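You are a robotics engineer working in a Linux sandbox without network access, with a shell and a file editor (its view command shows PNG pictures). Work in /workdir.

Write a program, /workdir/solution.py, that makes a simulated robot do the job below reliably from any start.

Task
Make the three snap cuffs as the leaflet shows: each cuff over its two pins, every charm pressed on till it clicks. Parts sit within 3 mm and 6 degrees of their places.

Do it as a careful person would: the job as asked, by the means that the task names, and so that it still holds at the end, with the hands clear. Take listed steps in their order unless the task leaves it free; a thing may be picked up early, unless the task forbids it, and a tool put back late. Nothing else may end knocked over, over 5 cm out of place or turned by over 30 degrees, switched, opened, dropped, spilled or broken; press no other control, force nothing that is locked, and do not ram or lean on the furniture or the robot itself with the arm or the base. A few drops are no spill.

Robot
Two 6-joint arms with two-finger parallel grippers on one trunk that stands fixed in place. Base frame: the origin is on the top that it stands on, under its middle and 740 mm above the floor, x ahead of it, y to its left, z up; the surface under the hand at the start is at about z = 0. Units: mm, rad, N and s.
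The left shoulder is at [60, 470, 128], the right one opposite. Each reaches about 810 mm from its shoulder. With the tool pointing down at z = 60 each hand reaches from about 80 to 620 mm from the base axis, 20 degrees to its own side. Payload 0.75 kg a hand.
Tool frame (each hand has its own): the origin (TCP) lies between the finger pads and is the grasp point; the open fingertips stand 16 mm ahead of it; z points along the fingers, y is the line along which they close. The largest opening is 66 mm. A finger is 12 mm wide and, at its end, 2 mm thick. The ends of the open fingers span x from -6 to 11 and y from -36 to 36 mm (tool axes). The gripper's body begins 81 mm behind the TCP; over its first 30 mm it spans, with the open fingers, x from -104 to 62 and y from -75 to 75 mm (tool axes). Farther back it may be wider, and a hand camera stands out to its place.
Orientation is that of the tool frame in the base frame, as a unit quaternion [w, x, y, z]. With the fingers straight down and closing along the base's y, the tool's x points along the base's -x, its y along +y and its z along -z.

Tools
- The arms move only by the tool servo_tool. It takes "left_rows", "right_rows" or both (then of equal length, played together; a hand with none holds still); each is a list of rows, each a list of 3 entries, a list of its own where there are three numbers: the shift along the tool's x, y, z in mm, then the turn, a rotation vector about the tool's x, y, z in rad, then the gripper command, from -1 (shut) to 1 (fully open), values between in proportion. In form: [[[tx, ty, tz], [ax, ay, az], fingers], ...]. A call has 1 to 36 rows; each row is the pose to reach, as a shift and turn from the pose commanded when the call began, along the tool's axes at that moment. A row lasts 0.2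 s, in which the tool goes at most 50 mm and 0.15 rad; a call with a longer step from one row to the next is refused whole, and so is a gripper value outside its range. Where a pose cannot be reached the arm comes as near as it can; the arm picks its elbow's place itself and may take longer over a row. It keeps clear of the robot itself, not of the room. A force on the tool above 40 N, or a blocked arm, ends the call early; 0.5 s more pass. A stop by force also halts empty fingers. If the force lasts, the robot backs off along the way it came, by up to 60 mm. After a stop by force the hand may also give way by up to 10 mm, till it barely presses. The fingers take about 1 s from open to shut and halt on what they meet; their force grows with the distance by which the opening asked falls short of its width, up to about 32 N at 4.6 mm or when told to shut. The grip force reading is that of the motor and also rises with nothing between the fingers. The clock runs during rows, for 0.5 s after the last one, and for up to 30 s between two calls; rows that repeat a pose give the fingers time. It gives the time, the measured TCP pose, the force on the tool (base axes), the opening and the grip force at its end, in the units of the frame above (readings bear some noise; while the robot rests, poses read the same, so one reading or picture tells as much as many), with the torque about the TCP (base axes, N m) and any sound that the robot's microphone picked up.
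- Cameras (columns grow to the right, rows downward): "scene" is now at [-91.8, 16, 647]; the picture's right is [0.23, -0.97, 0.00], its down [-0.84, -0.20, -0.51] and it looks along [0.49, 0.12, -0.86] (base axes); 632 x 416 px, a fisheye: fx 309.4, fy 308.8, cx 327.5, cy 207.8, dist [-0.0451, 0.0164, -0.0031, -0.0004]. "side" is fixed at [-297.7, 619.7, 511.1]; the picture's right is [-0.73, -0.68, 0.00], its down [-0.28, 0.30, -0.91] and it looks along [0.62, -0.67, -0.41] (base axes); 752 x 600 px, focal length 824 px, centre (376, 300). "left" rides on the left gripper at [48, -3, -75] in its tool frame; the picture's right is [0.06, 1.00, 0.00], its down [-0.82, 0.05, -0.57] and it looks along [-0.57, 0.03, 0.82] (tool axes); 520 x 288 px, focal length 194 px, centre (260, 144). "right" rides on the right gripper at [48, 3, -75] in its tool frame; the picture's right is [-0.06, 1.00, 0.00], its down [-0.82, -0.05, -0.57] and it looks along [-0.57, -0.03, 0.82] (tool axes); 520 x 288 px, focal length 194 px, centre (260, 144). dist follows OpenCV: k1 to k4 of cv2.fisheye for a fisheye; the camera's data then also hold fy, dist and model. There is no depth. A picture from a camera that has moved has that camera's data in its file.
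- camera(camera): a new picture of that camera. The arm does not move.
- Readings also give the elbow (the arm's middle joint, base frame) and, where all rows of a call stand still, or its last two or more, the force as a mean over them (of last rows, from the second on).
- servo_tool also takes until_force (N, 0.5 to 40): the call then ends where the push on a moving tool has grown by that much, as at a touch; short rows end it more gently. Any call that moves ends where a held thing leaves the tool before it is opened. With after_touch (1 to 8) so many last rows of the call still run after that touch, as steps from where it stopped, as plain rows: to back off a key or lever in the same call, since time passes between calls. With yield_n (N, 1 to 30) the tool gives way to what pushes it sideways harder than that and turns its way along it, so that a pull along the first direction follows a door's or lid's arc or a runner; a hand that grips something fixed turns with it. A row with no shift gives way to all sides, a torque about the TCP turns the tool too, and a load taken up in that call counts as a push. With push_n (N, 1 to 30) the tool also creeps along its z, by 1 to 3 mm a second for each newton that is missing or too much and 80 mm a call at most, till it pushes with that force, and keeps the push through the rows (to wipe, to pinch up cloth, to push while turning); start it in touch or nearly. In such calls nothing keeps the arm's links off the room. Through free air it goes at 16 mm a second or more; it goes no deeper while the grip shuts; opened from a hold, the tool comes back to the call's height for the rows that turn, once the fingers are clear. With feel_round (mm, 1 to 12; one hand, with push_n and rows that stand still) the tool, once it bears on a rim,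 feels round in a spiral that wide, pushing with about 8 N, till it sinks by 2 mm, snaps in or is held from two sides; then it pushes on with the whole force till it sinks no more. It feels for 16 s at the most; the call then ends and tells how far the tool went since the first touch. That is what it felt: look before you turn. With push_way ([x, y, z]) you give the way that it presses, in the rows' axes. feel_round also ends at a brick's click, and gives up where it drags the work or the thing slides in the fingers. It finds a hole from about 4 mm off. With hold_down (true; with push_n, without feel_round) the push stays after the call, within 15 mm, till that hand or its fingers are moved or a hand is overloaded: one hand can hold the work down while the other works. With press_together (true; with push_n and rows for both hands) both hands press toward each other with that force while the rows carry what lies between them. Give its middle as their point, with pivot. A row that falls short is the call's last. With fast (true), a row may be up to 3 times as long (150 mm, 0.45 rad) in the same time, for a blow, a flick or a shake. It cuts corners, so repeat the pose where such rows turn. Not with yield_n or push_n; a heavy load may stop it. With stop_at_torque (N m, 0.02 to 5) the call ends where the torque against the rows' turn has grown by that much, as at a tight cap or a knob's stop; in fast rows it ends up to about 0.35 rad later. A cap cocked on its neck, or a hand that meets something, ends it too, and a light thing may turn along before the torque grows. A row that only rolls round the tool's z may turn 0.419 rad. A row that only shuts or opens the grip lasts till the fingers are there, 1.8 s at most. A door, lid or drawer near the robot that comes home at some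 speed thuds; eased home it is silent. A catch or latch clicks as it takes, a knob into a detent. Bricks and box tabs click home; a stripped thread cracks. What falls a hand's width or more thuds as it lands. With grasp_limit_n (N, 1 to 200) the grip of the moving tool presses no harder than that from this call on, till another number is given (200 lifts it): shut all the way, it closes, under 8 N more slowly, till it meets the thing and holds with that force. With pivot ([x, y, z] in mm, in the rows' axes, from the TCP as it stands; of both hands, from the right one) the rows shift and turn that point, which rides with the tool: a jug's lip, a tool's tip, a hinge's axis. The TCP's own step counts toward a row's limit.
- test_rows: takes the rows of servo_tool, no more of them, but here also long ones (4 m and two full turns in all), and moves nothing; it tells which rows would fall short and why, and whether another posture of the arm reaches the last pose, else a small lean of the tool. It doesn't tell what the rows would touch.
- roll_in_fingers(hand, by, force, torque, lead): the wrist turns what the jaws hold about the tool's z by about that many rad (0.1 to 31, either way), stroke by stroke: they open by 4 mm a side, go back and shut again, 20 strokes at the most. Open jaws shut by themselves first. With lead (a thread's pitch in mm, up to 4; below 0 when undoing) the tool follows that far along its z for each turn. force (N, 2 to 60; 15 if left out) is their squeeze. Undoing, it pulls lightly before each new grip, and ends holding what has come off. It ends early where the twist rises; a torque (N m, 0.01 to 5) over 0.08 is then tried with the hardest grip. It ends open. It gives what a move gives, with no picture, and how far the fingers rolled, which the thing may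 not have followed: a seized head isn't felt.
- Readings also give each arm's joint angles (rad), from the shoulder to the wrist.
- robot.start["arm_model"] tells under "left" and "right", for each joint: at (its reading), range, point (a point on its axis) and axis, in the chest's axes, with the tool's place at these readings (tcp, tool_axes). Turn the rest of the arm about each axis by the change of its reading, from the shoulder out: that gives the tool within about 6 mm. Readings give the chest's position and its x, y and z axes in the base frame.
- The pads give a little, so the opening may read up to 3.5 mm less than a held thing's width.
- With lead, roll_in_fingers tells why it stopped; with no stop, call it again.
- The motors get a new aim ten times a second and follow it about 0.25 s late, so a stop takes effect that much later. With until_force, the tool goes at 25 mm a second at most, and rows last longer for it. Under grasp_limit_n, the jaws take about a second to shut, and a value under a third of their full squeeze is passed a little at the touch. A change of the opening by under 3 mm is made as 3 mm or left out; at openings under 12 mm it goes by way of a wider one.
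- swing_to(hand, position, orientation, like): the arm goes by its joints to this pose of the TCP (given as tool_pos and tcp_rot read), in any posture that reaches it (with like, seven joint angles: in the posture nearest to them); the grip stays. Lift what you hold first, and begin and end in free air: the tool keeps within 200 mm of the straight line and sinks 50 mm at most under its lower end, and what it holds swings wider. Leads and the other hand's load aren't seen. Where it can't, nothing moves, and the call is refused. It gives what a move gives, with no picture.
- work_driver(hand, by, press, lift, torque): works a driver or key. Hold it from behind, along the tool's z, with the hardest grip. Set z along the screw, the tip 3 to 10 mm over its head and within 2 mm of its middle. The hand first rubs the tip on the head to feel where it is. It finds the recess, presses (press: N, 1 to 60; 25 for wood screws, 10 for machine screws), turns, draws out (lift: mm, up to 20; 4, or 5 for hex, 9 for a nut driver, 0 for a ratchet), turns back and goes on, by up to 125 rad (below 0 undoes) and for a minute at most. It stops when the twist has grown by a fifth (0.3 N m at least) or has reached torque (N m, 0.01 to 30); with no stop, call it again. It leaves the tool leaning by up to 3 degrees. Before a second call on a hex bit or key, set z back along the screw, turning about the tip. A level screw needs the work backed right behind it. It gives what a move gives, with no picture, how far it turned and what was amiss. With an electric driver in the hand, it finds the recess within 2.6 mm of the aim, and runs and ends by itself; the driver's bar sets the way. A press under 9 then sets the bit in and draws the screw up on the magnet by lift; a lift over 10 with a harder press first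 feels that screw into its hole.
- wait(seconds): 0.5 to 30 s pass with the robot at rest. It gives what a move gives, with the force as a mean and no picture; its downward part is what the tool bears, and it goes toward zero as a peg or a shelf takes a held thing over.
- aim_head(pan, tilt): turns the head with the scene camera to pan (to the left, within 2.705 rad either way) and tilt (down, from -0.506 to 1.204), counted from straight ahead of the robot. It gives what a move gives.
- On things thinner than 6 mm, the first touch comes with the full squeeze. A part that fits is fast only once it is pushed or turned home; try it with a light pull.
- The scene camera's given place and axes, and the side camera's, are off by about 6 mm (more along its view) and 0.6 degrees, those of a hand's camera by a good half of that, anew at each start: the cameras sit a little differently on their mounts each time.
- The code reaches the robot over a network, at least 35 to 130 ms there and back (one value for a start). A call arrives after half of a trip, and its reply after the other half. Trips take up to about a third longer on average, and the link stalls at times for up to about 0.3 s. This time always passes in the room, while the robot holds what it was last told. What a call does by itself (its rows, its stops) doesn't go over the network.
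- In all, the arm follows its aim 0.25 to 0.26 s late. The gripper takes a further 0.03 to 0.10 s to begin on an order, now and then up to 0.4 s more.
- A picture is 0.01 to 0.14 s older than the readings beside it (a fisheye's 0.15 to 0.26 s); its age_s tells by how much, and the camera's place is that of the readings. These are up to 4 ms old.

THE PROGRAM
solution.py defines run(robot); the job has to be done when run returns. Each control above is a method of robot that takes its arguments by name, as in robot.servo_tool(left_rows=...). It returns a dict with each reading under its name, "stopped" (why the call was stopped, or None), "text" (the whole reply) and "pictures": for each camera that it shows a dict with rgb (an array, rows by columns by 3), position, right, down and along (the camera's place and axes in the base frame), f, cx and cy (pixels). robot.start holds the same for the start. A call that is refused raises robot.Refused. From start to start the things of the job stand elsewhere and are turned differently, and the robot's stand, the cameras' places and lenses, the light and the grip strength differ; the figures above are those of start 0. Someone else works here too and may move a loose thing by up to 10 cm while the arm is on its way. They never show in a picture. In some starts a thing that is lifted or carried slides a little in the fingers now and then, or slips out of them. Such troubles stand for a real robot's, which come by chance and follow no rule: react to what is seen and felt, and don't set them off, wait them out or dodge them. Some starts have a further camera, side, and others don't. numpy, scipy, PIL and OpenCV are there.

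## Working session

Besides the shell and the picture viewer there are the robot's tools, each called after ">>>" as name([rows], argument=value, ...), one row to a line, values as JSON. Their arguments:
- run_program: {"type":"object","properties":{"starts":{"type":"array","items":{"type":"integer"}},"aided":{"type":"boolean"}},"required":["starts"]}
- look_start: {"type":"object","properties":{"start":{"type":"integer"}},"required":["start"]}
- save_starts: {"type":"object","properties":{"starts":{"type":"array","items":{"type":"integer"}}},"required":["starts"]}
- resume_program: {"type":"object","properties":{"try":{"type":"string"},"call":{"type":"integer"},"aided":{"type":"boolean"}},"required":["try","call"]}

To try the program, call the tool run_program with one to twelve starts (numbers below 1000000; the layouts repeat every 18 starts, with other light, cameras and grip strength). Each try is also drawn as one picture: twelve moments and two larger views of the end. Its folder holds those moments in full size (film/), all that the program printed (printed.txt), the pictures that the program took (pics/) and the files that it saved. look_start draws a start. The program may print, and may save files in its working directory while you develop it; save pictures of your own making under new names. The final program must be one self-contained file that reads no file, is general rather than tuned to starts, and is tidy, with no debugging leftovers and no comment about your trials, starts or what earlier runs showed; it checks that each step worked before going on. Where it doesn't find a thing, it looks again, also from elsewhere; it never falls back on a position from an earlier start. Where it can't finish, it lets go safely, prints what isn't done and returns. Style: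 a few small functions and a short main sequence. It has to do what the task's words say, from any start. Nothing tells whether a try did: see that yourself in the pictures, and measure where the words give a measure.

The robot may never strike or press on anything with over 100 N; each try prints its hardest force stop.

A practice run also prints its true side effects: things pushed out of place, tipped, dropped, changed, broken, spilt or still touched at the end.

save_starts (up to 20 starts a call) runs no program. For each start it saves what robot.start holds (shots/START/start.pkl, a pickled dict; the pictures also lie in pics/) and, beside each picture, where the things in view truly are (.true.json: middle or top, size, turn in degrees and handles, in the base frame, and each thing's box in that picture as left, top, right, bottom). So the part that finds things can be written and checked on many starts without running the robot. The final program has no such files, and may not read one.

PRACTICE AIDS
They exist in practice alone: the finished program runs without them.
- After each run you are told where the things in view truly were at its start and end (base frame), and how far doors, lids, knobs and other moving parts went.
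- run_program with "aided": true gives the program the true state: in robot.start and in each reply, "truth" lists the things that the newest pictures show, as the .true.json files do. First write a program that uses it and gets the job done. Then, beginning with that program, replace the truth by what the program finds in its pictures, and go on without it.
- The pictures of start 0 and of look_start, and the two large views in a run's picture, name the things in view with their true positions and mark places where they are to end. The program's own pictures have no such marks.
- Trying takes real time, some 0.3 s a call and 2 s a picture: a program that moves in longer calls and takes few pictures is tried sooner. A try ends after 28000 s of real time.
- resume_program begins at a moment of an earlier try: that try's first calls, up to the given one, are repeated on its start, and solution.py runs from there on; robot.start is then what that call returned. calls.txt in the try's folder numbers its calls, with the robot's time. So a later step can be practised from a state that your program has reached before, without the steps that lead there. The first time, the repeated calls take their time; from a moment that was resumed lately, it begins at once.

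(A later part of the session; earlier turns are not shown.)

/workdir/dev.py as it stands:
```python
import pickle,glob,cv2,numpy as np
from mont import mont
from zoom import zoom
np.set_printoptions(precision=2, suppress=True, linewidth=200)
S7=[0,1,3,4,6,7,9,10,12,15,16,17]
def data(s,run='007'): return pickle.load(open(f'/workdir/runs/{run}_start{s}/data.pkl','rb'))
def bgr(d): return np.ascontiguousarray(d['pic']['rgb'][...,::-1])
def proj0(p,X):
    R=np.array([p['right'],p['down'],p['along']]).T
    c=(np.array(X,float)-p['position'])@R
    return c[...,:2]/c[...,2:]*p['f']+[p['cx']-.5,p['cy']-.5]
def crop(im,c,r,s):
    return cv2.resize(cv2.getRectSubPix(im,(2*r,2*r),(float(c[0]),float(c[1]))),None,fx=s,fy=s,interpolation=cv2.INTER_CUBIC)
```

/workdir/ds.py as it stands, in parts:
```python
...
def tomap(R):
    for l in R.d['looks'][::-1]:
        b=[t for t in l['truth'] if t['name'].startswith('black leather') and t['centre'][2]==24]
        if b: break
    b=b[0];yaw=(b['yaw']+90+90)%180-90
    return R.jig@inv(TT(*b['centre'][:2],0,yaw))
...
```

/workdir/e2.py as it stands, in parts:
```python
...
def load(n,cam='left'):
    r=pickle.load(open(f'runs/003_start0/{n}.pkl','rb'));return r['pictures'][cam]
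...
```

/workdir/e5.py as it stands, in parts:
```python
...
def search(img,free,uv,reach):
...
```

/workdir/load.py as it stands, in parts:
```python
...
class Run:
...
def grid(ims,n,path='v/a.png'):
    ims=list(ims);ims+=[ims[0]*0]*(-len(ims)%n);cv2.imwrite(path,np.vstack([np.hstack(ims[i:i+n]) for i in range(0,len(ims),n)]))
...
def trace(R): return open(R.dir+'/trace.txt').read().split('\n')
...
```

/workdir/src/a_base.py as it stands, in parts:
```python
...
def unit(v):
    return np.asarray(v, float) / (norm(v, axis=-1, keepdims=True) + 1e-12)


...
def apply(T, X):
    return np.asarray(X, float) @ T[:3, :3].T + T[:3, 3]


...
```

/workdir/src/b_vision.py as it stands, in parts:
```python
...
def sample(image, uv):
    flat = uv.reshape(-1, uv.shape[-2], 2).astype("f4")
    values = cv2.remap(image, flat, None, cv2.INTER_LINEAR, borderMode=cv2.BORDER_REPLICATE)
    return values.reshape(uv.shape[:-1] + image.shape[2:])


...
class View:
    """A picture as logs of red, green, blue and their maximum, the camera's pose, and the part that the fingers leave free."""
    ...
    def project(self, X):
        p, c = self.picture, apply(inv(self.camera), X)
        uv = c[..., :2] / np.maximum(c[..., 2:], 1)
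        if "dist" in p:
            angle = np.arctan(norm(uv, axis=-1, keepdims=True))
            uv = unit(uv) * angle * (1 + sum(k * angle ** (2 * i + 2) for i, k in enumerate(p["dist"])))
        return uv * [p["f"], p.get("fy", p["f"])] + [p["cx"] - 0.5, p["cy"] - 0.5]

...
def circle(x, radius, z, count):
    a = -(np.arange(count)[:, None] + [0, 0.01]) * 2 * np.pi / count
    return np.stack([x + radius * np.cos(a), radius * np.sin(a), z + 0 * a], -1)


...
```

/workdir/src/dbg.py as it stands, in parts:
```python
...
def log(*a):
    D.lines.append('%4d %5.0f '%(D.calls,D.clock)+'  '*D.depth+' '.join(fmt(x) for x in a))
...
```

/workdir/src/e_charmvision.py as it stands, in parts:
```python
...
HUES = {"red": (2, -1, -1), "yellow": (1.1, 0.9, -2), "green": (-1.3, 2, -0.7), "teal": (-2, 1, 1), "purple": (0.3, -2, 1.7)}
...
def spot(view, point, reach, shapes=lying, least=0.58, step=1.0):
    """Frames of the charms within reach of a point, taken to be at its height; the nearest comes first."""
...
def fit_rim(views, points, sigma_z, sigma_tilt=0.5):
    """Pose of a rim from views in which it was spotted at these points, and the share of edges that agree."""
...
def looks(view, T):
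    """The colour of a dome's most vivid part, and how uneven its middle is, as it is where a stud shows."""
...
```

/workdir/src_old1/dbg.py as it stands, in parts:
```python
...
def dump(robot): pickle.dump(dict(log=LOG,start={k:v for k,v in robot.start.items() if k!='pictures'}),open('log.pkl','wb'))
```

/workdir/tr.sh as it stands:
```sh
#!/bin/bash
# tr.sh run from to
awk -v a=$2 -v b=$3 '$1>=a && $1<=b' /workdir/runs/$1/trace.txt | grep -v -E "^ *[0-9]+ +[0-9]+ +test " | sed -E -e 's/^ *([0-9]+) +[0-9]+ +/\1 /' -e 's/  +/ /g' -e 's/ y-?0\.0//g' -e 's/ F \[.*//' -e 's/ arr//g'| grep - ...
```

View /workdir/v/a.png

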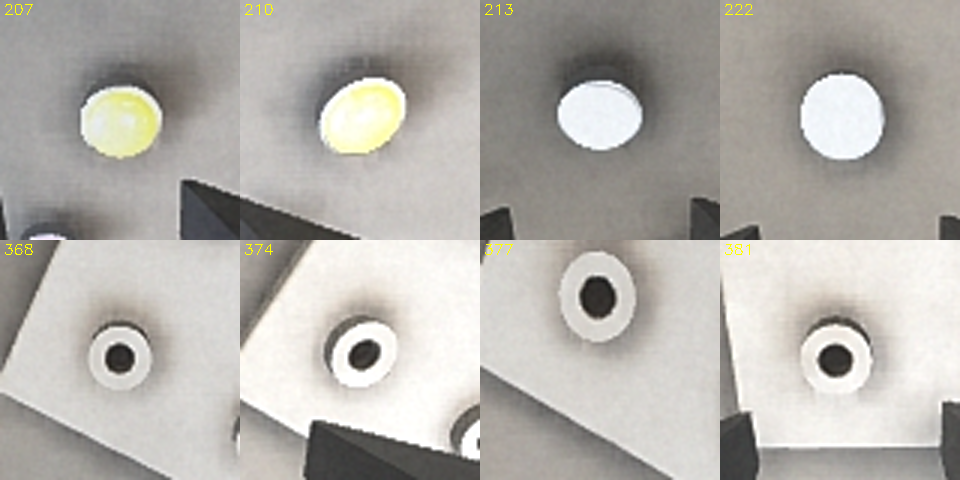

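```bash
cd /workdir; grep -E "inspect -> Charm|pick ->|STOP|insert ->|push_home ->|heard|set_charm  " runs/027_start31/trace.txt | awk '$1>930 && $1<2500' | sed -E 's/  +/ /g; s/ y-?0\.0//g' | cut -c1-120 | awk '!/inspect -> Charm\((red|purple|green|teal) T\([0-9.-]+ [0-9.-]+ 9.5/' | head -90
```

```text
 937 1240 set_charm brown 2
 946 1250 inspect -> Charm(teal T(302.3 -237.1 16.9 y2.4 t23) n3) TRUE teal [310.0, -245.0, 15.0] t24
 956 1268 pick -> [R T(0.7 0.0 -5.4 y-48.3 t23)]
 985 1311 pick -> [R T(-0.6 -0.0 -4.4 y-113.2 t12)]
1005 1341 insert -> False
1014 1348 inspect -> Charm(teal T(343.6 30.4 35.4 t0) n3) TRUE teal [351.0, 23.0, 32.0] t0
1034 1379 >> heard: snap
1037 1385 push_home -> True
1037 1385 set_charm black 0
1053 1405 pick -> [L T(0.1 0.0 -4.1 y136.1 t12)]
1067 1424 >> heard: snap
1070 1429 insert -> True
1070 1429 set_charm black 1
1078 1442 inspect -> Charm(white T(82.9 -234.3 9.5 t0) n2) TRUE yellow [92.0, -245.0, 7.0] t0
1089 1459 pick -> [R T(-0.4 -0.0 -4.4 y-65.7 t12)]
1110 1491 insert -> False
1119 1498 inspect -> Charm(yellow T(297.8 -19.8 33.6 t0) n3) TRUE yellow [305.0, -28.0, 31.0] t0
1128 1508 inspect -> Charm(white T(449.8 -195.6 9.5 t0) n3) TRUE white [459.0, -203.0, 7.0] t0
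1137 1524 pick -> [R T(-1.4 0.0 -4.8 y169.5 t24)]
1154 1549 insert -> False
1163 1557 inspect -> Charm(yellow T(297.2 -19.8 33.9 t0) n3) TRUE yellow [304.0, -28.0, 31.0] t0
1172 1570 inspect -> Charm(white T(465.5 -313.6 9.5 t0) n3) TRUE white [475.0, -320.0, 7.0] t0
1180 1582 pick -> [R T(-0.8 -0.0 -4.3 y-159.0 t0)]
1198 1611 insert -> False
1207 1618 inspect -> Charm(yellow T(297.1 -20.0 34.1 t0) n3) TRUE yellow [304.0, -28.0, 31.0] t0
1219 1629 inspect -> Charm(upside down T(351.6 -285.5 9.5 y-1.8 t31) n3) TRUE red [510.0, -236.0, 7.0] t0
1248 1674 set_charm black 1
1257 1684 inspect -> Charm(white T(322.3 10.6 22.3 y-1.2 t21) n3) TRUE white [329.0, 4.0, 19.0] t23
1278 1719 set_charm black 1
1287 1729 inspect -> Charm(white T(322.3 10.5 22.2 y-1.2 t21) n3) TRUE white [329.0, 4.0, 19.0] t23
1299 1750 pick -> [L T(0.3 -1.2 -5.1 y-178.9 t21)]
1315 1771 inspect -> Charm(white T(174.0 84.9 9.5 y-1.5 t19) n2) TRUE white [182.0, 78.0, 7.0] t24
1323 1785 pick -> [L T(-1.5 0.0 -4.9 y32.9 t19)]
1339 1808 inspect -> Charm(white T(174.7 85.0 9.5 t0) n3) TRUE white [182.0, 78.0, 7.0] t0
1347 1820 pick -> [L T(0.7 -0.0 -4.9 y106.7 t0)]
1363 1845 insert -> False
1372 1851 inspect -> Charm(yellow T(297.2 -18.2 33.1 t0) n3) TRUE yellow [304.0, -26.0, 31.0] t0
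1422 1913 inspect -> Charm(white T(302.4 -26.8 17.7 y5.5 t41) n3) TRUE white [310.0, -40.0, 32.0] t47
1454 1971 set_charm black 1
1463 1981 inspect -> Charm(white T(300.2 -31.0 27.9 t0) n3) TRUE white [308.0, -42.0, 32.0] t47
1473 1997 pick -> [R T(0.2 -0.0 -3.8 y-88.7 t0)]
1475 2001 >> heard: pop
1489 2017 inspect -> Charm(white T(209.3 -141.4 9.5 t0) n3) TRUE white [217.0, -151.0, 4.0] t0
1498 2030 >> STOP stopped in row 1 (right hand): the force on the tool passed its limit at 40 N (the readings are from a
1499 2032 pick -> [R T(-0.1 -0.0 -5.6 y-114.0 t0)]
1525 2069 insert -> False
1534 2076 inspect -> Charm(upside down T(282.9 -18.1 25.5 y-0.1 t15) n3) TRUE white [309.0, -22.0, 28.0] t45
1543 2083 inspect -> Charm(upside down T(282.9 -17.9 25.9 t15) n3) TRUE white [309.0, -22.0, 28.0] t45
1572 2136 set_charm black 2
1581 2145 inspect -> Charm(upside down T(283.0 -19.2 25.3 y0.4 t14) n3) TRUE white [321.0, -23.0, 22.0] t110
1613 2208 set_charm black 2
1622 2218 inspect -> Charm(upside down T(192.6 -102.4 9.5 t0) n3) TRUE yellow [200.0, -112.0, 7.0] t180
1635 2238 pick -> [R T(0.5 -0.0 -5.5 y-109.8 t0)]
1677 2323 inspect -> Charm(yellow T(193.9 -152.2 9.5 t0) n3) TRUE yellow [202.0, -162.0, 7.0] t0
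1715 2361 inspect -> Charm(upside down T(328.8 -3.6 23.6 y-0.2 t27) n2) TRUE white [331.0, -11.0, 21.0] t90
1724 2377 pick -> [L T(-1.9 0.1 -4.2 y179.9 t27)]
1765 2468 inspect -> Charm(upside down T(187.6 184.4 9.5 t0) n3) TRUE white [195.0, 177.0, 7.0] t180
1773 2479 pick -> [L T(-0.4 -0.0 -5.1 y114.1 t0)]
1813 2563 inspect -> Charm(white T(183.4 179.5 9.5 t0) n3) TRUE white [191.0, 173.0, 7.0] t0
1823 2578 pick -> [L T(0.2 -0.0 -5.1 y113.1 t0)]
1847 2612 insert -> False
1856 2619 inspect -> Charm(upside down T(287.3 14.7 26.7 t0) n3) TRUE white [319.0, 6.0, 22.0] t102
1865 2626 inspect -> Charm(upside down T(287.4 14.6 26.8 y0.4 t15) n3) TRUE white [319.0, 6.0, 22.0] t102
1882 2655 pick -> [L T(2.4 0.2 -2.7 y176.3 t14)]
1913 2705 inspect -> Charm(upside down T(186.0 190.9 9.5 t0) n3) TRUE green [204.0, 127.0, 7.0] t0
1922 2719 pick -> [L T(-0.2 0.0 -5.6 y84.4 t0)]
1953 2767 inspect -> Charm(upside down T(185.2 190.7 9.5 t0) n3) TRUE green [204.0, 127.0, 7.0] t0
1962 2781 pick -> [L T(0.5 0.0 -5.6 y84.4 t0)]
1994 2830 inspect -> Charm(upside down T(189.1 190.5 9.5 t0) n3) TRUE green [204.0, 127.0, 7.0] t0
2002 2842 pick -> [L T(0.4 -0.0 -5.4 y84.9 t0)]
2034 2891 inspect -> Charm(upside down T(185.8 191.0 9.5 t0) n3) TRUE green [204.0, 127.0, 7.0] t0
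2056 2919 inspect -> Charm(upside down T(219.8 188.6 9.5 t0) n3) TRUE green [204.0, 127.0, 7.0] t0
2065 2933 pick -> [L T(0.2 0.0 -5.4 y89.5 t0)]
2096 2983 inspect -> Charm(upside down T(380.5 186.2 9.5 t0) n3) TRUE teal [352.0, 24.0, 31.0] t0
2106 3000 pick -> [L T(0.2 0.0 -4.6 y108.5 t0)]
2133 3045 inspect -> Charm(upside down T(382.4 187.2 9.5 t0) n2) TRUE teal [352.0, 24.0, 31.0] t0
2143 3061 pick -> [L T(0.2 0.0 -4.5 y108.8 t0)]
2166 3097 inspect -> Charm(upside down T(380.1 188.5 9.5 t0) n3) TRUE teal [352.0, 24.0, 31.0] t0
2175 3111 pick -> [L T(-0.4 0.0 -4.8 y108.6 t0)]
2204 3157 inspect -> Charm(upside down T(380.1 188.9 9.5 t0) n3) TRUE teal [352.0, 24.0, 31.0] t0
2216 3170 inspect -> Charm(upside down T(322.4 -1.7 21.5 t0) n3) TRUE white [329.0, -10.0, 19.0] t180
2233 3199 pick -> [L T(1.2 0.0 -4.4 y179.2 t0)]
2246 3230 set_charm black 2
2255 3239 inspect -> Charm(upside down T(347.3 179.7 9.5 t0) n3) TRUE green [204.0, 127.0, 7.0] t0
2268 3260 pick -> [L T(0.5 -0.0 -4.8 y104.8 t0)]
2279 3283 set_charm black 2
2288 3292 inspect -> Charm(upside down T(376.1 191.3 9.5 t0) n3) TRUE teal [352.0, 24.0, 31.0] t0
2296 3305 pick -> [L T(0.2 0.0 -4.9 y108.2 t0)]
2296 3305 set_charm black 3
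2322 3346 pick -> [R T(-1.2 0.0 -3.8 y-149.4 t24)]
```

```bash
cd /workdir; ./tr.sh 027_start31 1089 1119 "park" 200; ./tr.sh 027_start31 985 1005 "park" 200; ls runs
```

```text
1089 pick -> [R T(-0.4 -0.0 -4.4 y-65.7 t12)]
1089 insert R T(-0.4 -0.0 -4.4 y-65.7 t12) black 1
1091 approach -> R yaw 62 (0) lean -12
1092 rings -> v1092 black T(297.6 -1.0 20.1 y89.9 t0) [-0.4 1. 0.1 0. -0. -0.1] 0.83
1096 settle -> [ 0. -0.2 -0.9 -0. -0.1 0. ]
1097 move T(297.8 -17.5 28.2 y-117.8 t12) miss [-0.5 -0.5 -2.2 -0.3 0.1 0.1]
1108 move T(296.8 -19.5 27.1 y-117.8 t12) miss [-0.1 0.1 -0.3 0. -0. 0.1]
1108 press -> False 30.4:2 30.3:4 30.1:2 29.2:3 29.0:8 28.9:11 28.9:10 28.5:9 28.0:16 27.7:16 27.1:14 27.4:-3 dxy [-1.5 -2.5 -3.3 -0.6 0.1 -0. ]
1109 grip -> 30 30.40
1110 insert -> False
1110 inspect [298. -19. 34.5]
1112 approach -> R yaw 62 (0) lean 0
1113 spot -> v1113 [[-1. -1. 0.]]
1116 spot -> v1116 [[0. 1. 0.]]
1119 spot -> v1119 [[ 1. -1. 0.]]
1119 rim -> [v1113 v1116 v1119] T(297.8 -19.8 33.6 t1) [ 0.8 0.2 -0.9] 0.98
1119 inspect -> Charm(yellow T(297.8 -19.8 33.6 t0) n3) TRUE yellow [305.0, -28.0, 31.0] t0
1119 fetch white
1119 inspect [ 449.5 -195.6 9.5]
985 pick -> [R T(-0.6 -0.0 -4.4 y-113.2 t12)]
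985 insert R T(-0.6 -0.0 -4.4 y-113.2 t12) brown 2
987 approach -> R yaw 61 (0) lean -12
988 rings -> v988 brown T(344.3 -2.6 20.0 y90.0 t0) [ 0.3 -0.6 0. 0. -0. -0. ] 0.93
991 settle -> [ 0. 0.4 -1.4 0.2 0.1 -0.1]
992 move T(344.4 31.7 28.1 y-119.5 t12) miss [ 0.7 -0.6 -2.5 -0.1 -0.1 -0.1]
1003 move T(343.3 30.7 27.5 y-119.5 t12) miss [-0.1 -0. -0.7 -0.2 0.1 -0.1]
1003 press -> False 30.5:-4 30.7:-0 30.5:3 30.2:6 30.0:9 30.0:11 29.9:13 29.8:12 29.5:14 28.4:13 27.5:17 28.2:-3 dxy [-0.4 -1.6 -3.1 -0.3 -0. -0.1]
1004 grip -> 30 30.40
1005 insert -> False
1005 inspect [344. 32. 34.5]
002_start0
003_start0
004_start1
005_start1
006_start1
007_start0
007_start1
007_start10
007_start12
007_start15
007_start16
007_start17
007_start3
007_start4
007_start6
007_start7
007_start9
008_start0
008_start3
009_start3
010_start0
010_start3
010_start9
011_start3
012_start0
013_start4
014_start4
015_start4
016_start4
017_start4
018_start4
019_start4
020_start4
021_start4
022_start0
022_start14
022_start4
023_start0
023_start14
023_start16
023_start4
023_start7
023_start9
024_start0
025_start7
026_start16
026_start4
026_start7
026_start9
027_start19
027_start20
027_start21
027_start23
027_start24
027_start26
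027_start28
027_start29
027_start30
027_start31
027_start33
027_start35
```

```bash
cd /workdir; cat > mkset.py <<'E'
from ds import *
import os
from multiprocessing import Pool
def one(name):
    R=Run(name);out=[]
    try: M=tomap(R)
    except Exception: return []
    L=trace(R)
    for i,l in enumerate(L):
        m=re.search(r'rim -> \[(v[v\d ]+)\] T\((\S+) (\S+) (\S+) y\S+ t(\d+)\) \[.*\] (\S+)$',l)
        if not m or not re.search(r'inspect -> Charm',L[i+1]): continue
        ns=[int(x[1:]) for x in m.group(1).split()];p=np.array([float(m.group(k)) for k in (2,3,4)])
        vs=[R.v(n) for n in ns]
        pts=[]
        for v in vs:
            s=spot(v,p,5,lying,0.3);pts.append(s[0][:3,3] if s else p)
        T,share=fit_rim(vs,pts,8 if len(vs)>1 else 1)
        ch=[t for n in ns for t in R.looks[n]['truth'] if 'snap charm' in t['name']]
        col,tilt='none',0
        if ch:
            t=min(ch,key=lambda t:norm(apply(M,t['centre'])[:2]-p[:2]))
            if norm(apply(M,t['centre'])[:2]-p[:2])<9: col=t['name'].split()[0] if t['tilt']<90 else 'down';tilt=t['tilt']
        g=np.stack(np.meshgrid(np.arange(-16,16.1,.5),np.arange(-16,16.1,.5),[0]),-1)[:,:,0]
        out.append(dict(run=name,ns=ns,T=T,share=share,col=col,tilt=tilt,said=re.search(r'Charm\(([a-z ]+) T',L[i+1]).group(1),
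            views=[(v.picture,v.camera) for v in vs]))
    return out
if __name__=='__main__':
    names=[n for n in sorted(os.listdir('runs')) if n[:3]>='022']
    with Pool(8) as P: res=sum(P.map(one,names),[])
    pickle.dump(res,open('set1.pkl','wb'))
    from collections import Counter
    print(len(res),sorted(Counter((r['col'],r['said']) for r in res).items()))
E
nproc; free -g | head -2; time python mkset.py; ls -la set1.pkl
```

```text
2
               total        used        free      shared  buff/cache   available
Mem:               3           0           3           0           0           3
524 [(('down', 'upside down'), 22), (('green', 'green'), 42), (('none', 'upside down'), 65), (('none', 'white'), 12), (('purple', 'purple'), 108), (('red', 'red'), 81), (('teal', 'teal'), 76), (('white', 'white'), 81), (('yellow', 'yellow'), 37)]
-rw-r--r-- 1 agent agent 640686668 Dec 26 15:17 set1.pkl
real	1m7.658s
user	1m41.511s
sys	0m3.308s
```

```bash
cd /workdir; cat > t.py <<'E'
from load import *
res=pickle.load(open('set1.pkl','rb'))
g=np.stack(np.meshgrid(np.arange(-16,16.1,.5),np.arange(-16,16.1,.5),[0]),-1)[:,:,0]
for r in res:
    vs=[View(p,c) for p,c in r.pop('views')]
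    r['patch']=[cv2.remap(v.picture['rgb'],v.project(apply(r['T'],g+[0,0,2])).astype('f4'),None,cv2.INTER_LINEAR) for v in vs]
    r['looks']=[looks(v,r['T']) for v in vs]
pickle.dump(res,open('set2.pkl','wb'))
def show(rs,path,n=18):
    ims=[]
    for r in rs:
        im=r['patch'][0][...,::-1].copy();cv2.putText(im,r['run'].split('start')[1]+':%d'%r['ns'][0],(0,9),0,.3,(0,255,255),1);ims.append(im)
    grid(ims,n,path)
sel=[r for r in res if r['col']=='down']+[r for r in res if r['col']=='none']+[r for r in res if r['col']=='yellow']+[r for r in res if r['col']=='white'][::2]
show(sel,'v/a.png')
im=cv2.imread('v/a.png');cv2.imwrite('v/a.png',cv2.resize(im,None,fx=1.4,fy=1.4))
E
python t.py; rm set1.pkl
```

```text
(no output)
```

View /workdir/v/a.png

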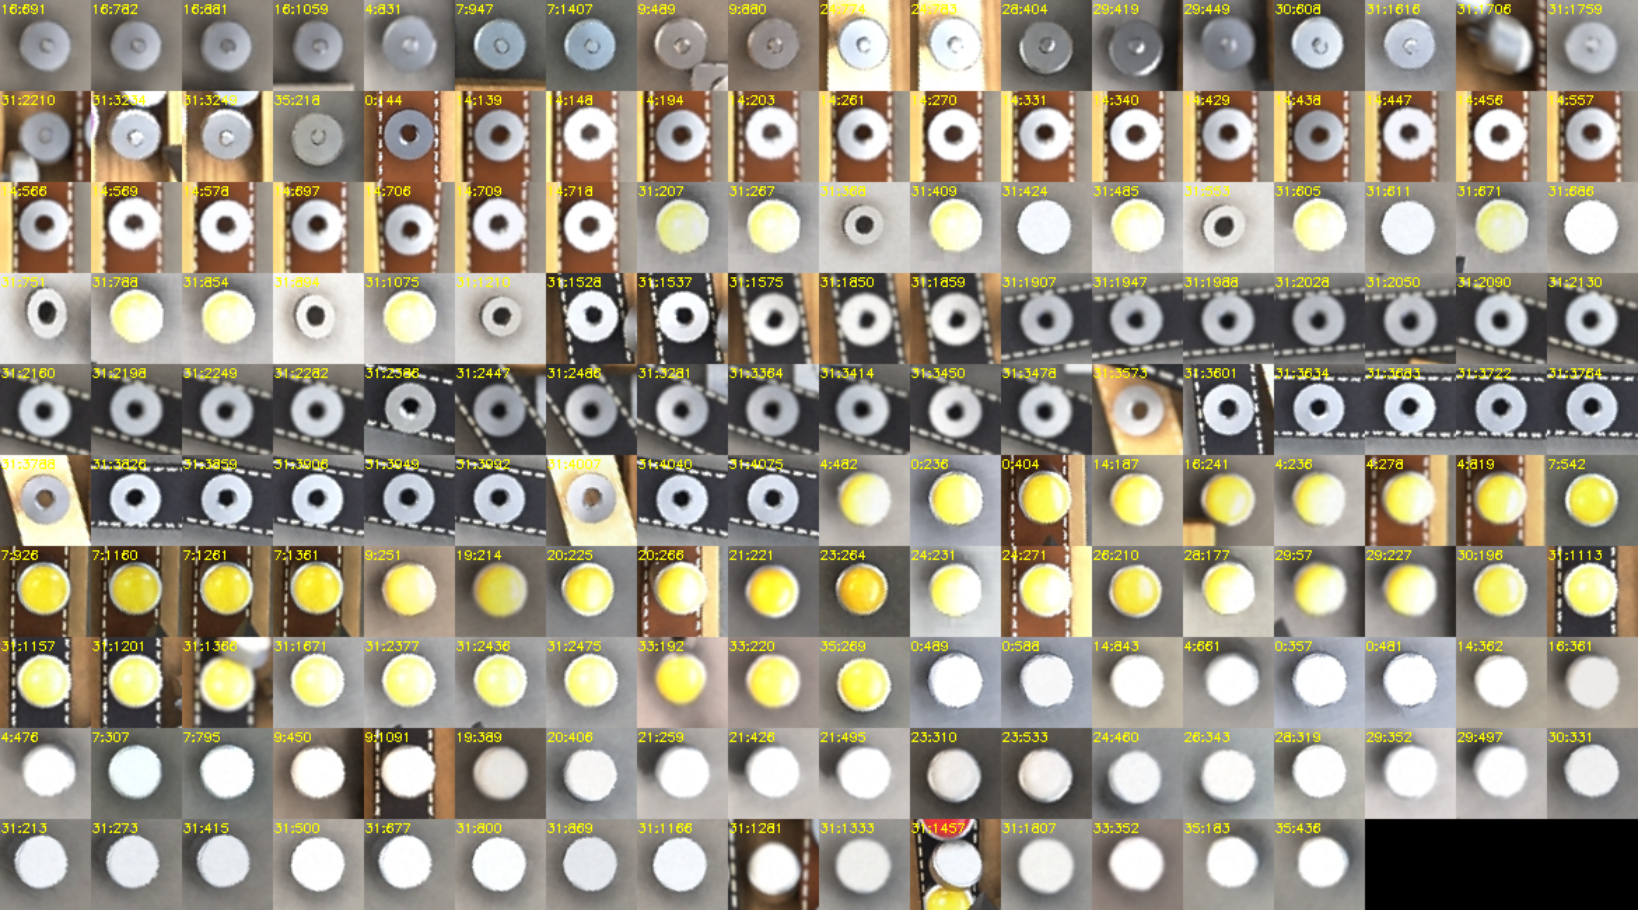

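```bash
cd /workdir; cat > t.py <<'E'
from load import *
res=pickle.load(open('set2.pkl','rb'))
def ring(p,radii):
    uv=np.concatenate([circle(0,r,0,16)[:,0,:2] for r in radii])*2+32
    return sample(np.log(p.astype('f4')+25),uv)
from collections import defaultdict
F=defaultdict(list)
for r in res:
    col=r['col']
    if col=='none' and r['said']=='white': col='yellow' if np.median([l[2] for l in r['looks']])<-.05 else 'white'
    f=[]
    for p in r['patch']:
        c=ring(p,(2,4,5.5,6.5));h=c-c.mean(1,keepdims=True);viv=h[np.argsort(norm(h,axis=1))[-24:]].mean(0)
        rim=ring(p,(8,8.5));rim=rim[np.argsort(rim.min(1))[-8:]].mean(0);rim-=rim.mean()
        hh=h-rim;v2=hh[np.argsort(norm(hh,axis=1))[-16:]].mean(0)
        hole=np.median(ring(p,(5,6))[:,2])-np.median(ring(p,(0.5,1,1.5))[:,2])
        f.append([norm(viv),norm(v2),v2@unit(HUES['yellow']),hole,np.median(ring(p,(4,5,6)).mean(1))])
    f=np.array(f);F[col].append(np.r_[np.median(f,0),f[:,2].max(),f[:,3].max(),np.median([l[3] for l in r['looks']])])
print('viv v2 v2y hole light | v2ymax holemax uneven')
for k,v in F.items():
    v=np.array(v);print(k,len(v));print('  ',v.min(0));print('  ',np.sort(v,0)[1]);print('  ',np.sort(v,0)[-2]);print('  ',v.max(0))
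E
python t.py
```

```text
viv v2 v2y hole light | v2ymax holemax uneven
purple 108
   [ 0.44  0.39 -0.44 -0.11  4.96 -0.42 -0.1   0.03]
   [ 0.47  0.4  -0.44 -0.11  4.97 -0.42 -0.08  0.03]
   [ 0.61  0.56 -0.27  0.01  5.42 -0.22  0.02  0.1 ]
   [ 0.62  0.57 -0.23  0.01  5.42 -0.22  0.03  0.11]
teal 76
   [ 0.69  0.6  -0.59 -0.09  4.86 -0.57 -0.05  0.05]
   [ 0.71  0.63 -0.57 -0.09  4.89 -0.55 -0.04  0.06]
   [ 1.07  0.97 -0.34  0.04  5.32 -0.32  0.04  0.13]
   [ 1.1   1.01 -0.32  0.04  5.34 -0.31  0.05  0.13]
none 65
   [ 0.01  0.01 -0.07  0.74  5.26 -0.05  0.9   0.26]
   [ 0.01  0.01 -0.06  0.84  5.34 -0.05  0.9   0.3 ]
   [0.17 0.25 0.21 1.65 5.63 0.27 1.74 0.71]
   [0.18 0.26 0.22 1.7  5.63 0.29 1.75 0.72]
red 81
   [ 0.71  0.63  0.35 -0.4   4.63  0.37 -0.29  0.04]
   [ 0.73  0.64  0.35 -0.3   4.78  0.37 -0.28  0.05]
   [1.03 0.92 0.53 0.24 5.11 0.56 0.27 0.17]
   [1.09 0.98 0.56 0.25 5.14 0.59 0.31 0.18]
white 84
   [ 0.    0.   -0.01 -0.01  5.56 -0.   -0.01  0.  ]
   [ 0.    0.   -0.   -0.01  5.56 -0.   -0.01  0.  ]
   [0.04 0.04 0.03 0.   5.63 0.05 0.01 0.01]
   [0.07 0.05 0.05 0.   5.63 0.45 0.01 0.01]
green 42
   [ 0.52  0.43  0.14 -0.38  4.86  0.14 -0.37  0.05]
   [ 0.53  0.46  0.14 -0.08  4.86  0.15 -0.03  0.06]
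   [0.64 0.55 0.23 0.11 5.25 0.24 0.17 0.13]
   [0.64 0.57 0.23 0.15 5.27 0.24 0.2  0.15]
yellow 46
   [ 0.19  0.15  0.15 -0.39  5.1   0.23 -0.36  0.02]
   [ 0.21  0.17  0.17 -0.19  5.18  0.23 -0.18  0.02]
   [1.08 0.98 0.98 0.27 5.58 1.02 0.3  0.06]
   [1.12 0.98 0.98 0.27 5.59 1.04 0.38 0.07]
down 22
   [ 0.01  0.   -0.05 -0.14  4.98 -0.04 -0.08  0.07]
   [ 0.01  0.01 -0.05 -0.13  5.06 -0.03 -0.05  0.08]
   [0.09 0.05 0.03 0.18 5.61 0.04 0.33 0.18]
   [0.17 0.23 0.21 0.25 5.62 0.27 0.65 0.2 ]
```

```bash
cd /workdir; for r in runs/027_*; do [ $r = runs/027_start31 ] && continue; echo "$r: $(grep -c 'insert -> False' $r/trace.txt) insF, $(grep -c 'inspect -> None' $r/trace.txt) none, $(grep -c 'survey ->' $r/trace.txt) surveys, $(grep -c ' turn_over Charm' $r/trace.txt) turns, $(grep -c ' stage [LR]' $r/trace.txt) stage; $(grep -h heard $r/trace.txt | grep -v snap | awk '{print $1,$5,$6,$7}' | tr '\n' ';')"; done; echo; grep -n -E "!!|STOP" runs/027_start23/trace.txt runs/027_start29/trace.txt | sed -E 's/  +/ /g' | cut -c1-170 | grep -v "approach !!"
```

```text
runs/027_start19: 0 insF, 0 none, 1 surveys, 0 turns, 0 stage; 
runs/027_start20: 2 insF, 11 none, 2 surveys, 0 turns, 0 stage; 
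runs/027_start21: 3 insF, 2 none, 1 surveys, 0 turns, 0 stage; 
runs/027_start23: 1 insF, 7 none, 4 surveys, 0 turns, 0 stage; 
runs/027_start24: 4 insF, 16 none, 2 surveys, 0 turns, 0 stage; 
runs/027_start26: 0 insF, 2 none, 1 surveys, 0 turns, 0 stage; 
runs/027_start28: 0 insF, 1 none, 1 surveys, 0 turns, 0 stage; 
runs/027_start29: 1 insF, 6 none, 3 surveys, 0 turns, 0 stage; 
runs/027_start30: 0 insF, 10 none, 3 surveys, 0 turns, 0 stage; 
runs/027_start33: 1 insF, 0 none, 1 surveys, 0 turns, 0 stage; 
runs/027_start35: 0 insF, 0 none, 1 surveys, 0 turns, 0 stage; 

runs/027_start23/trace.txt:72: 95 141 pick !! Trouble('a charm could not be gripped')
runs/027_start23/trace.txt:73: 95 141 clear_jig !! Trouble('a charm could not be gripped')
runs/027_start23/trace.txt:159: 187 307 >> STOP stopped in row 8 (left hand): the force on the tool passed its limit at 40 N (the readings are from after the stop); the c
runs/027_start23/trace.txt:162: 189 308 >> STOP stopped in row 3 (left hand): the force on the tool passed its limit at 40 N (the readings are from after the stop); the c
runs/027_start23/trace.txt:164: 190 310 >> STOP stopped in row 3 (left hand): the force on the tool passed its limit at 40 N (the readings are from after the stop); the c
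runs/027_start23/trace.txt:167: 191 312 >> STOP stopped in row 12 (left hand): the force on the tool passed its limit at 40 N (the readings are from after the stop); the 
runs/027_start23/trace.txt:173: 196 321 lay_cuff !! Trouble('the beige cuff is not over its pins')
runs/027_start29/trace.txt:309: 368 569 >> STOP stopped in row 8 (right hand): the held thing left the tool; the commanded pose is now the measured one
runs/027_start29/trace.txt:312: 368 569 insert !! Trouble('the right hand was stopped on its way')
runs/027_start29/trace.txt:313: 368 569 set_charm !! Trouble('the right hand was stopped on its way')
runs/027_start29/trace.txt:451: 436 665 stage !! Trouble('no room to put a charm down')
runs/027_start29/trace.txt:452: 436 665 turn_over !! Trouble('no room to put a charm down')
runs/027_start29/trace.txt:453: 436 665 fetch !! Trouble('no room to put a charm down')
runs/027_start29/trace.txt:454: 436 665 set_charm !! Trouble('no room to put a charm down')
```

```bash
cd /workdir; ./tr.sh 027_start23 55 100 "park|spot" 170; echo ...; ./tr.sh 027_start23 165 235 "park|spot" 190 | head -60; sed -n 159,168p runs/027_start23/trace.txt | grep -o "F \[.*"
```

```text
55 rim -> [v52 v55] T(220.9 -33.3 22.8 y0.2 t7) [-1.1 2.7 10.8] 0.90
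55 inspect -> Charm(teal T(220.9 -33.3 22.8 t0) n2) TRUE teal [232.0, -33.0, 19.0] t0
55 pick Charm(teal T(220.9 -33.3 22.8 t0) n2)
57 approach -> L yaw 3 (75) lean 0
58 grip -> 32 32.00
58 close_on L T(220.9 -33.3 22.8 t0)
59 rim -> [v59] T(220.6 -33.8 22.8 t1) [-0.3 -0.4 0. ] 0.86
60 settle -> [ 0.9 0.3 -0.4 -0.1 -0. 0.2]
61 move T(220.6 -33.8 17.8 y-177.3 t0) miss [ 0.3 -0.6 -0.3 -0.3 -0. -0.2]
61 settle -> [ 0.3 -0.6 -0.3 -0.3 -0. -0.2]
62 grip -> 0 17.20
62 close_on -> T(-0.3 0.0 -4.5 y-177.1 t0)
63 pick -> [L T(-0.3 0.0 -4.5 y-177.1 t0)]
63 stage L T(-0.3 0.0 -4.5 y-177.1 t0)
63 approach !! Unreachable('no hand reaches [108. 28. 0.]')
65 approach -> L yaw -47 (0) lean -0
65 set_down L T(-0.3 0.0 -4.5 y-177.1 t0) [378. 124. 6.]
67 move T(377.8 124.2 3.5 y132.6 t0) miss [-1. 0.6 -1.6 0.2 0.1 -0.1]
68 move T(378.8 123.6 5.1 y132.7 t0) miss [ 0.2 0.4 -0.2 -0. -0.1 -0.1]
69 grip -> 30 30.40
70 stage -> [Charm(None T(378.0 124.0 9.5 t0) n0) -47.42]
70 inspect [ 280. -148. 12.]
72 move T(300.0 470.0 260.0 y180.0 t0) miss [ 3. -1.3 5.7 1. -0.8 -0.1]
74 approach -> R yaw 56 (0) lean 0
81 rim -> [v75 v78 v81] T(270.6 -145.8 21.4 y0.1 t5) [-0.4 -2.8 9.4] 0.88
81 inspect -> Charm(green T(270.6 -145.8 21.4 t0) n3) TRUE green [282.0, -146.0, 19.0] t0
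81 pick Charm(green T(270.6 -145.8 21.4 t0) n3)
83 approach -> R yaw 12 (-45) lean 0
84 grip -> 32 32.40
84 close_on R T(270.6 -145.8 21.4 t0)
85 rim -> [v85] T(270.6 -146.2 21.4 t1) [ 0.1 -0.3 0. ] 1.00
86 settle -> [-0.4 0.1 0.3 0. 0.1 0.1]
87 move T(270.6 -146.2 16.4 y-168.0 t0) miss [-0.5 -1. -5. -0.5 0.3 -0.2]
90 approach -> R yaw -18 (-75) lean 0
91 grip -> 32 32.40
91 close_on R T(270.6 -145.8 21.4 t0)
92 rim -> [v92] T(270.6 -146.5 21.4 t1) [-0. 0.3 0. ] 0.92
93 settle -> [-0.5 0.4 0.6 -0. 0. -0.1]
94 move T(270.6 -146.5 16.4 y162.0 t0) miss [-1.9 -1.4 -4.6 -0.3 0.6 -0.2]
95 pick !! Trouble('a charm could not be gripped')
95 clear_jig !! Trouble('a charm could not be gripped')
95 let_go 
100 survey -> v100 T(244.0 -60.0 0.0 t0) (86,-158,0.0) (92,-76,0.0) (130,146,0.0) (134,-86,0.0) (136,122,0.0) (150,126,0.0) (162,86,0.2) (172,126,0.1) (174,-160,0.2) (206
100 clear_jig 
100 inspect [ 280. -148. 12.]
...
169 settle -> [-0.3 -0. -1.3 -0.1 -0.1 0. ]
170 move T(244.0 -60.1 19.5 y90.1 t0) miss [ 0.5 0.4 1. -0.2 0. 0. ]
171 move T(244.0 -60.1 16.5 y90.1 t0) miss [ 0.3 0.8 -1.9 0.3 0.2 0. ]
172 move T(243.7 -60.8 18.5 y90.1 t0) miss [-0.3 0.4 -2.8 -0.1 -0.1 0. ]
173 grip -> 36 35.90
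175 rings -> v175 black T(244.4 -60.6 20.8 y-89.9 t0) [ 0.4 -0.6 0.8 0. -0. 0.1] 0.89
175 clear_jig 
175 lay_cuff beige
175 reach_cuff beige
177 reach_cuff -> [L T(-0.0 -0.0 -2.0 y180.0 t0) T(222.0 160.0 16.0 y20.0 t0) T(198.0 -60.0 20.0 y-90.0 t0)]
177 pick_cuff L beige T(-0.0 -0.0 -2.0 y180.0 t0) T(222.0 160.0 16.0 y20.0 t0)
178 rings -> v178 beige T(216.1 162.8 15.5 y18.5 t1) [-5.9 2.8 -0.5 0.4 -1.2 -1.5] 0.96
180 settle -> [ 0.6 0.8 -0.1 0.1 -0.2 0.1]
181 rings -> v181 beige T(216.3 162.5 14.7 y18.4 t2) [ 0.2 -0.3 -0.8 0.2 -0.6 -0.1] 0.88
182 settle -> [ 0.4 0.5 0.9 -0.1 -0. -0.1]
183 move T(216.3 162.6 12.7 y-161.6 t2) miss [ 0. -0.1 -0.2 0.1 -0.1 0.4]
184 grip -> 0 22.60
185 pick_cuff -> T(0.0 -0.0 -1.7 y179.6 t0)
186 >> left hand out of reach, approached as far as the arm can: row 18 (row 18: the arm would meet the robot's body; short by 
186 move T(158.0 -20.0 43.3 y89.6 t0) miss [ -6.9 -17.6 1. -0.2 0.3 -10.1]
186 lower_cuff L beige T(0.0 -0.0 -1.7 y179.6 t0) T(198.0 -60.0 20.0 y-90.0 t0)
187 >> STOP stopped in row 8 (left hand): the force on the tool passed its limit at 40 N (the readings are from after the stop); the commanded pose is now the mea
187 move T(198.0 -60.0 34.3 y89.6 t0) miss [ 2.3 -13.7 12.3 -3.6 -0.7 0.1]
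188 rings -> v188 beige T(195.5 -44.7 25.2 y-91.8 t3) [-0.2 1.8 1.6 -0.5 1. -1.6] 0.89
189 >> STOP stopped in row 3 (left hand): the force on the tool passed its limit at 40 N (the readings are from after the stop); the commanded pose is now the mea
189 move T(198.3 -61.9 27.8 y91.3 t1) miss [ 1.9 -14.8 5.9 -3.1 -0.6 0.8]
190 >> STOP stopped in row 3 (left hand): the force on the tool passed its limit at 40 N (the readings are from after the stop); the commanded pose is now the mea
190 move T(198.3 -61.9 27.8 y91.3 t1) miss [ 1.8 -13.6 6.1 -3.1 -0.8 0.8]
190 settle -> [ 1.8 -13.6 6.1 -3.1 -0.8 0.8]
191 >> STOP stopped in row 12 (left hand): the force on the tool passed its limit at 40 N (the readings are from after the stop); the commanded pose is now the me
191 move T(198.3 -61.9 18.8 y91.3 t1) miss [ 1.3 -12.4 -2.5 -2.8 -0.8 0.9]
192 move T(198.3 -61.9 15.8 y91.3 t1) miss [ 0.6 -7.7 -3.5 -1.9 -0.3 0.8]
193 move T(197.7 -54.1 19.4 y90.5 t3) miss [-0.1 -0.4 -0.2 0. -0. -0. ]
194 grip -> 36 35.90
196 rings -> v196 beige T(194.7 -53.7 20.2 y-91.4 t11) [-3.3 6.3 0.2 11. -0. -1.4] 0.20
196 lay_cuff !! Trouble('the beige cuff is not over its pins')
196 let_go 
198 move T(300.0 470.0 260.0 y180.0 t0) miss [ 2.8 -1.2 2.9 0.9 -0.4 -0.2]
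201 survey -> v201 T(244.0 -60.0 0.0 t0) (86,-158,0.0) (92,-76,0.0) (124,168,0.2) (126,188,0.3) (134,-204,0.0) (134,-86,0.0) (174,-166,0.7) (188,88,0.3) (194,-132,0.7) (194,-104,0.6) (202,44
201 clear_jig 
201 lay_cuff beige
201 reach_cuff beige
203 move T(206.0 -44.0 69.0 y85.0 t0) miss [-2.1 -2.5 8.1 -1.1 0.4 0.2]
203 reach_cuff -> [L T(-0.0 -0.0 -2.0 y180.0 t0) T(206.0 -44.0 16.0 y-95.0 t0) T(198.0 -60.0 20.0 y-90.0 t0)]
203 pick_cuff L beige T(-0.0 -0.0 -2.0 y180.0 t0) T(206.0 -44.0 16.0 y-95.0 t0)
204 rings -> v204 beige T(198.0 -45.2 24.2 y-91.2 t2) [-8. -1.2 8.2 1.6 0.1 3.8] 0.96
205 settle -> [-0.2 -1.1 -0.7 -0.2 0.1 -0. ]
206 rings -> v206 beige T(198.1 -45.1 25.0 y-91.2 t3) [ 0.1 0.1 0.7 1.1 0.2 -0. ] 1.00
207 settle -> [-0.3 -0.6 -0.3 0.1 -0.1 -0.1]
208 move T(198.1 -45.0 23.0 y88.8 t3) miss [-0.3 -0.5 -0.4 -0.2 0. 0.1]
209 grip -> 0 22.60
210 pick_cuff -> T(-0.1 -0.5 -1.5 y179.9 t0)
211 >> left hand out of reach, approached as far as the arm can: row 4 (row 4: the arm would meet the robot's body; short by 4.
211 move T(158.5 -19.9 43.5 y89.9 t0) miss [-12.1 6.3 2.6 -1.1 -0.3 0.2]
211 lower_cuff L beige T(-0.1 -0.5 -1.5 y179.9 t0) T(198.0 -60.0 20.0 y-90.0 t0)
212 move T(198.5 -59.9 34.5 y89.9 t0) miss [ 1.9 1.4 -8. 1. 0.2 0. ]
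213 rings -> v213 beige T(196.4 -61.5 44.4 y-90.0 t1) [ 0.3 -0.1 0.3 0.6 0.5 -0. ] 0.88
218 settle -> [ 0.3 0.2 -0.2 0. 0.1 -0.1]
219 move T(198.3 -59.8 20.2 y89.9 t1) miss [ 1.1 0.2 -2. 0.3 -0.1 -0.1]
220 move T(198.3 -59.8 17.2 y89.9 t1) miss [ 0.6 0.7 -2. 0.2 -0. 0. ]
F [  7.8 -20.9   4.3]
F [ 1.1 -7.5  2.9]
F [  4.4 -17.4   5.5]
F [ 0.2 -4.2  2.4]
```

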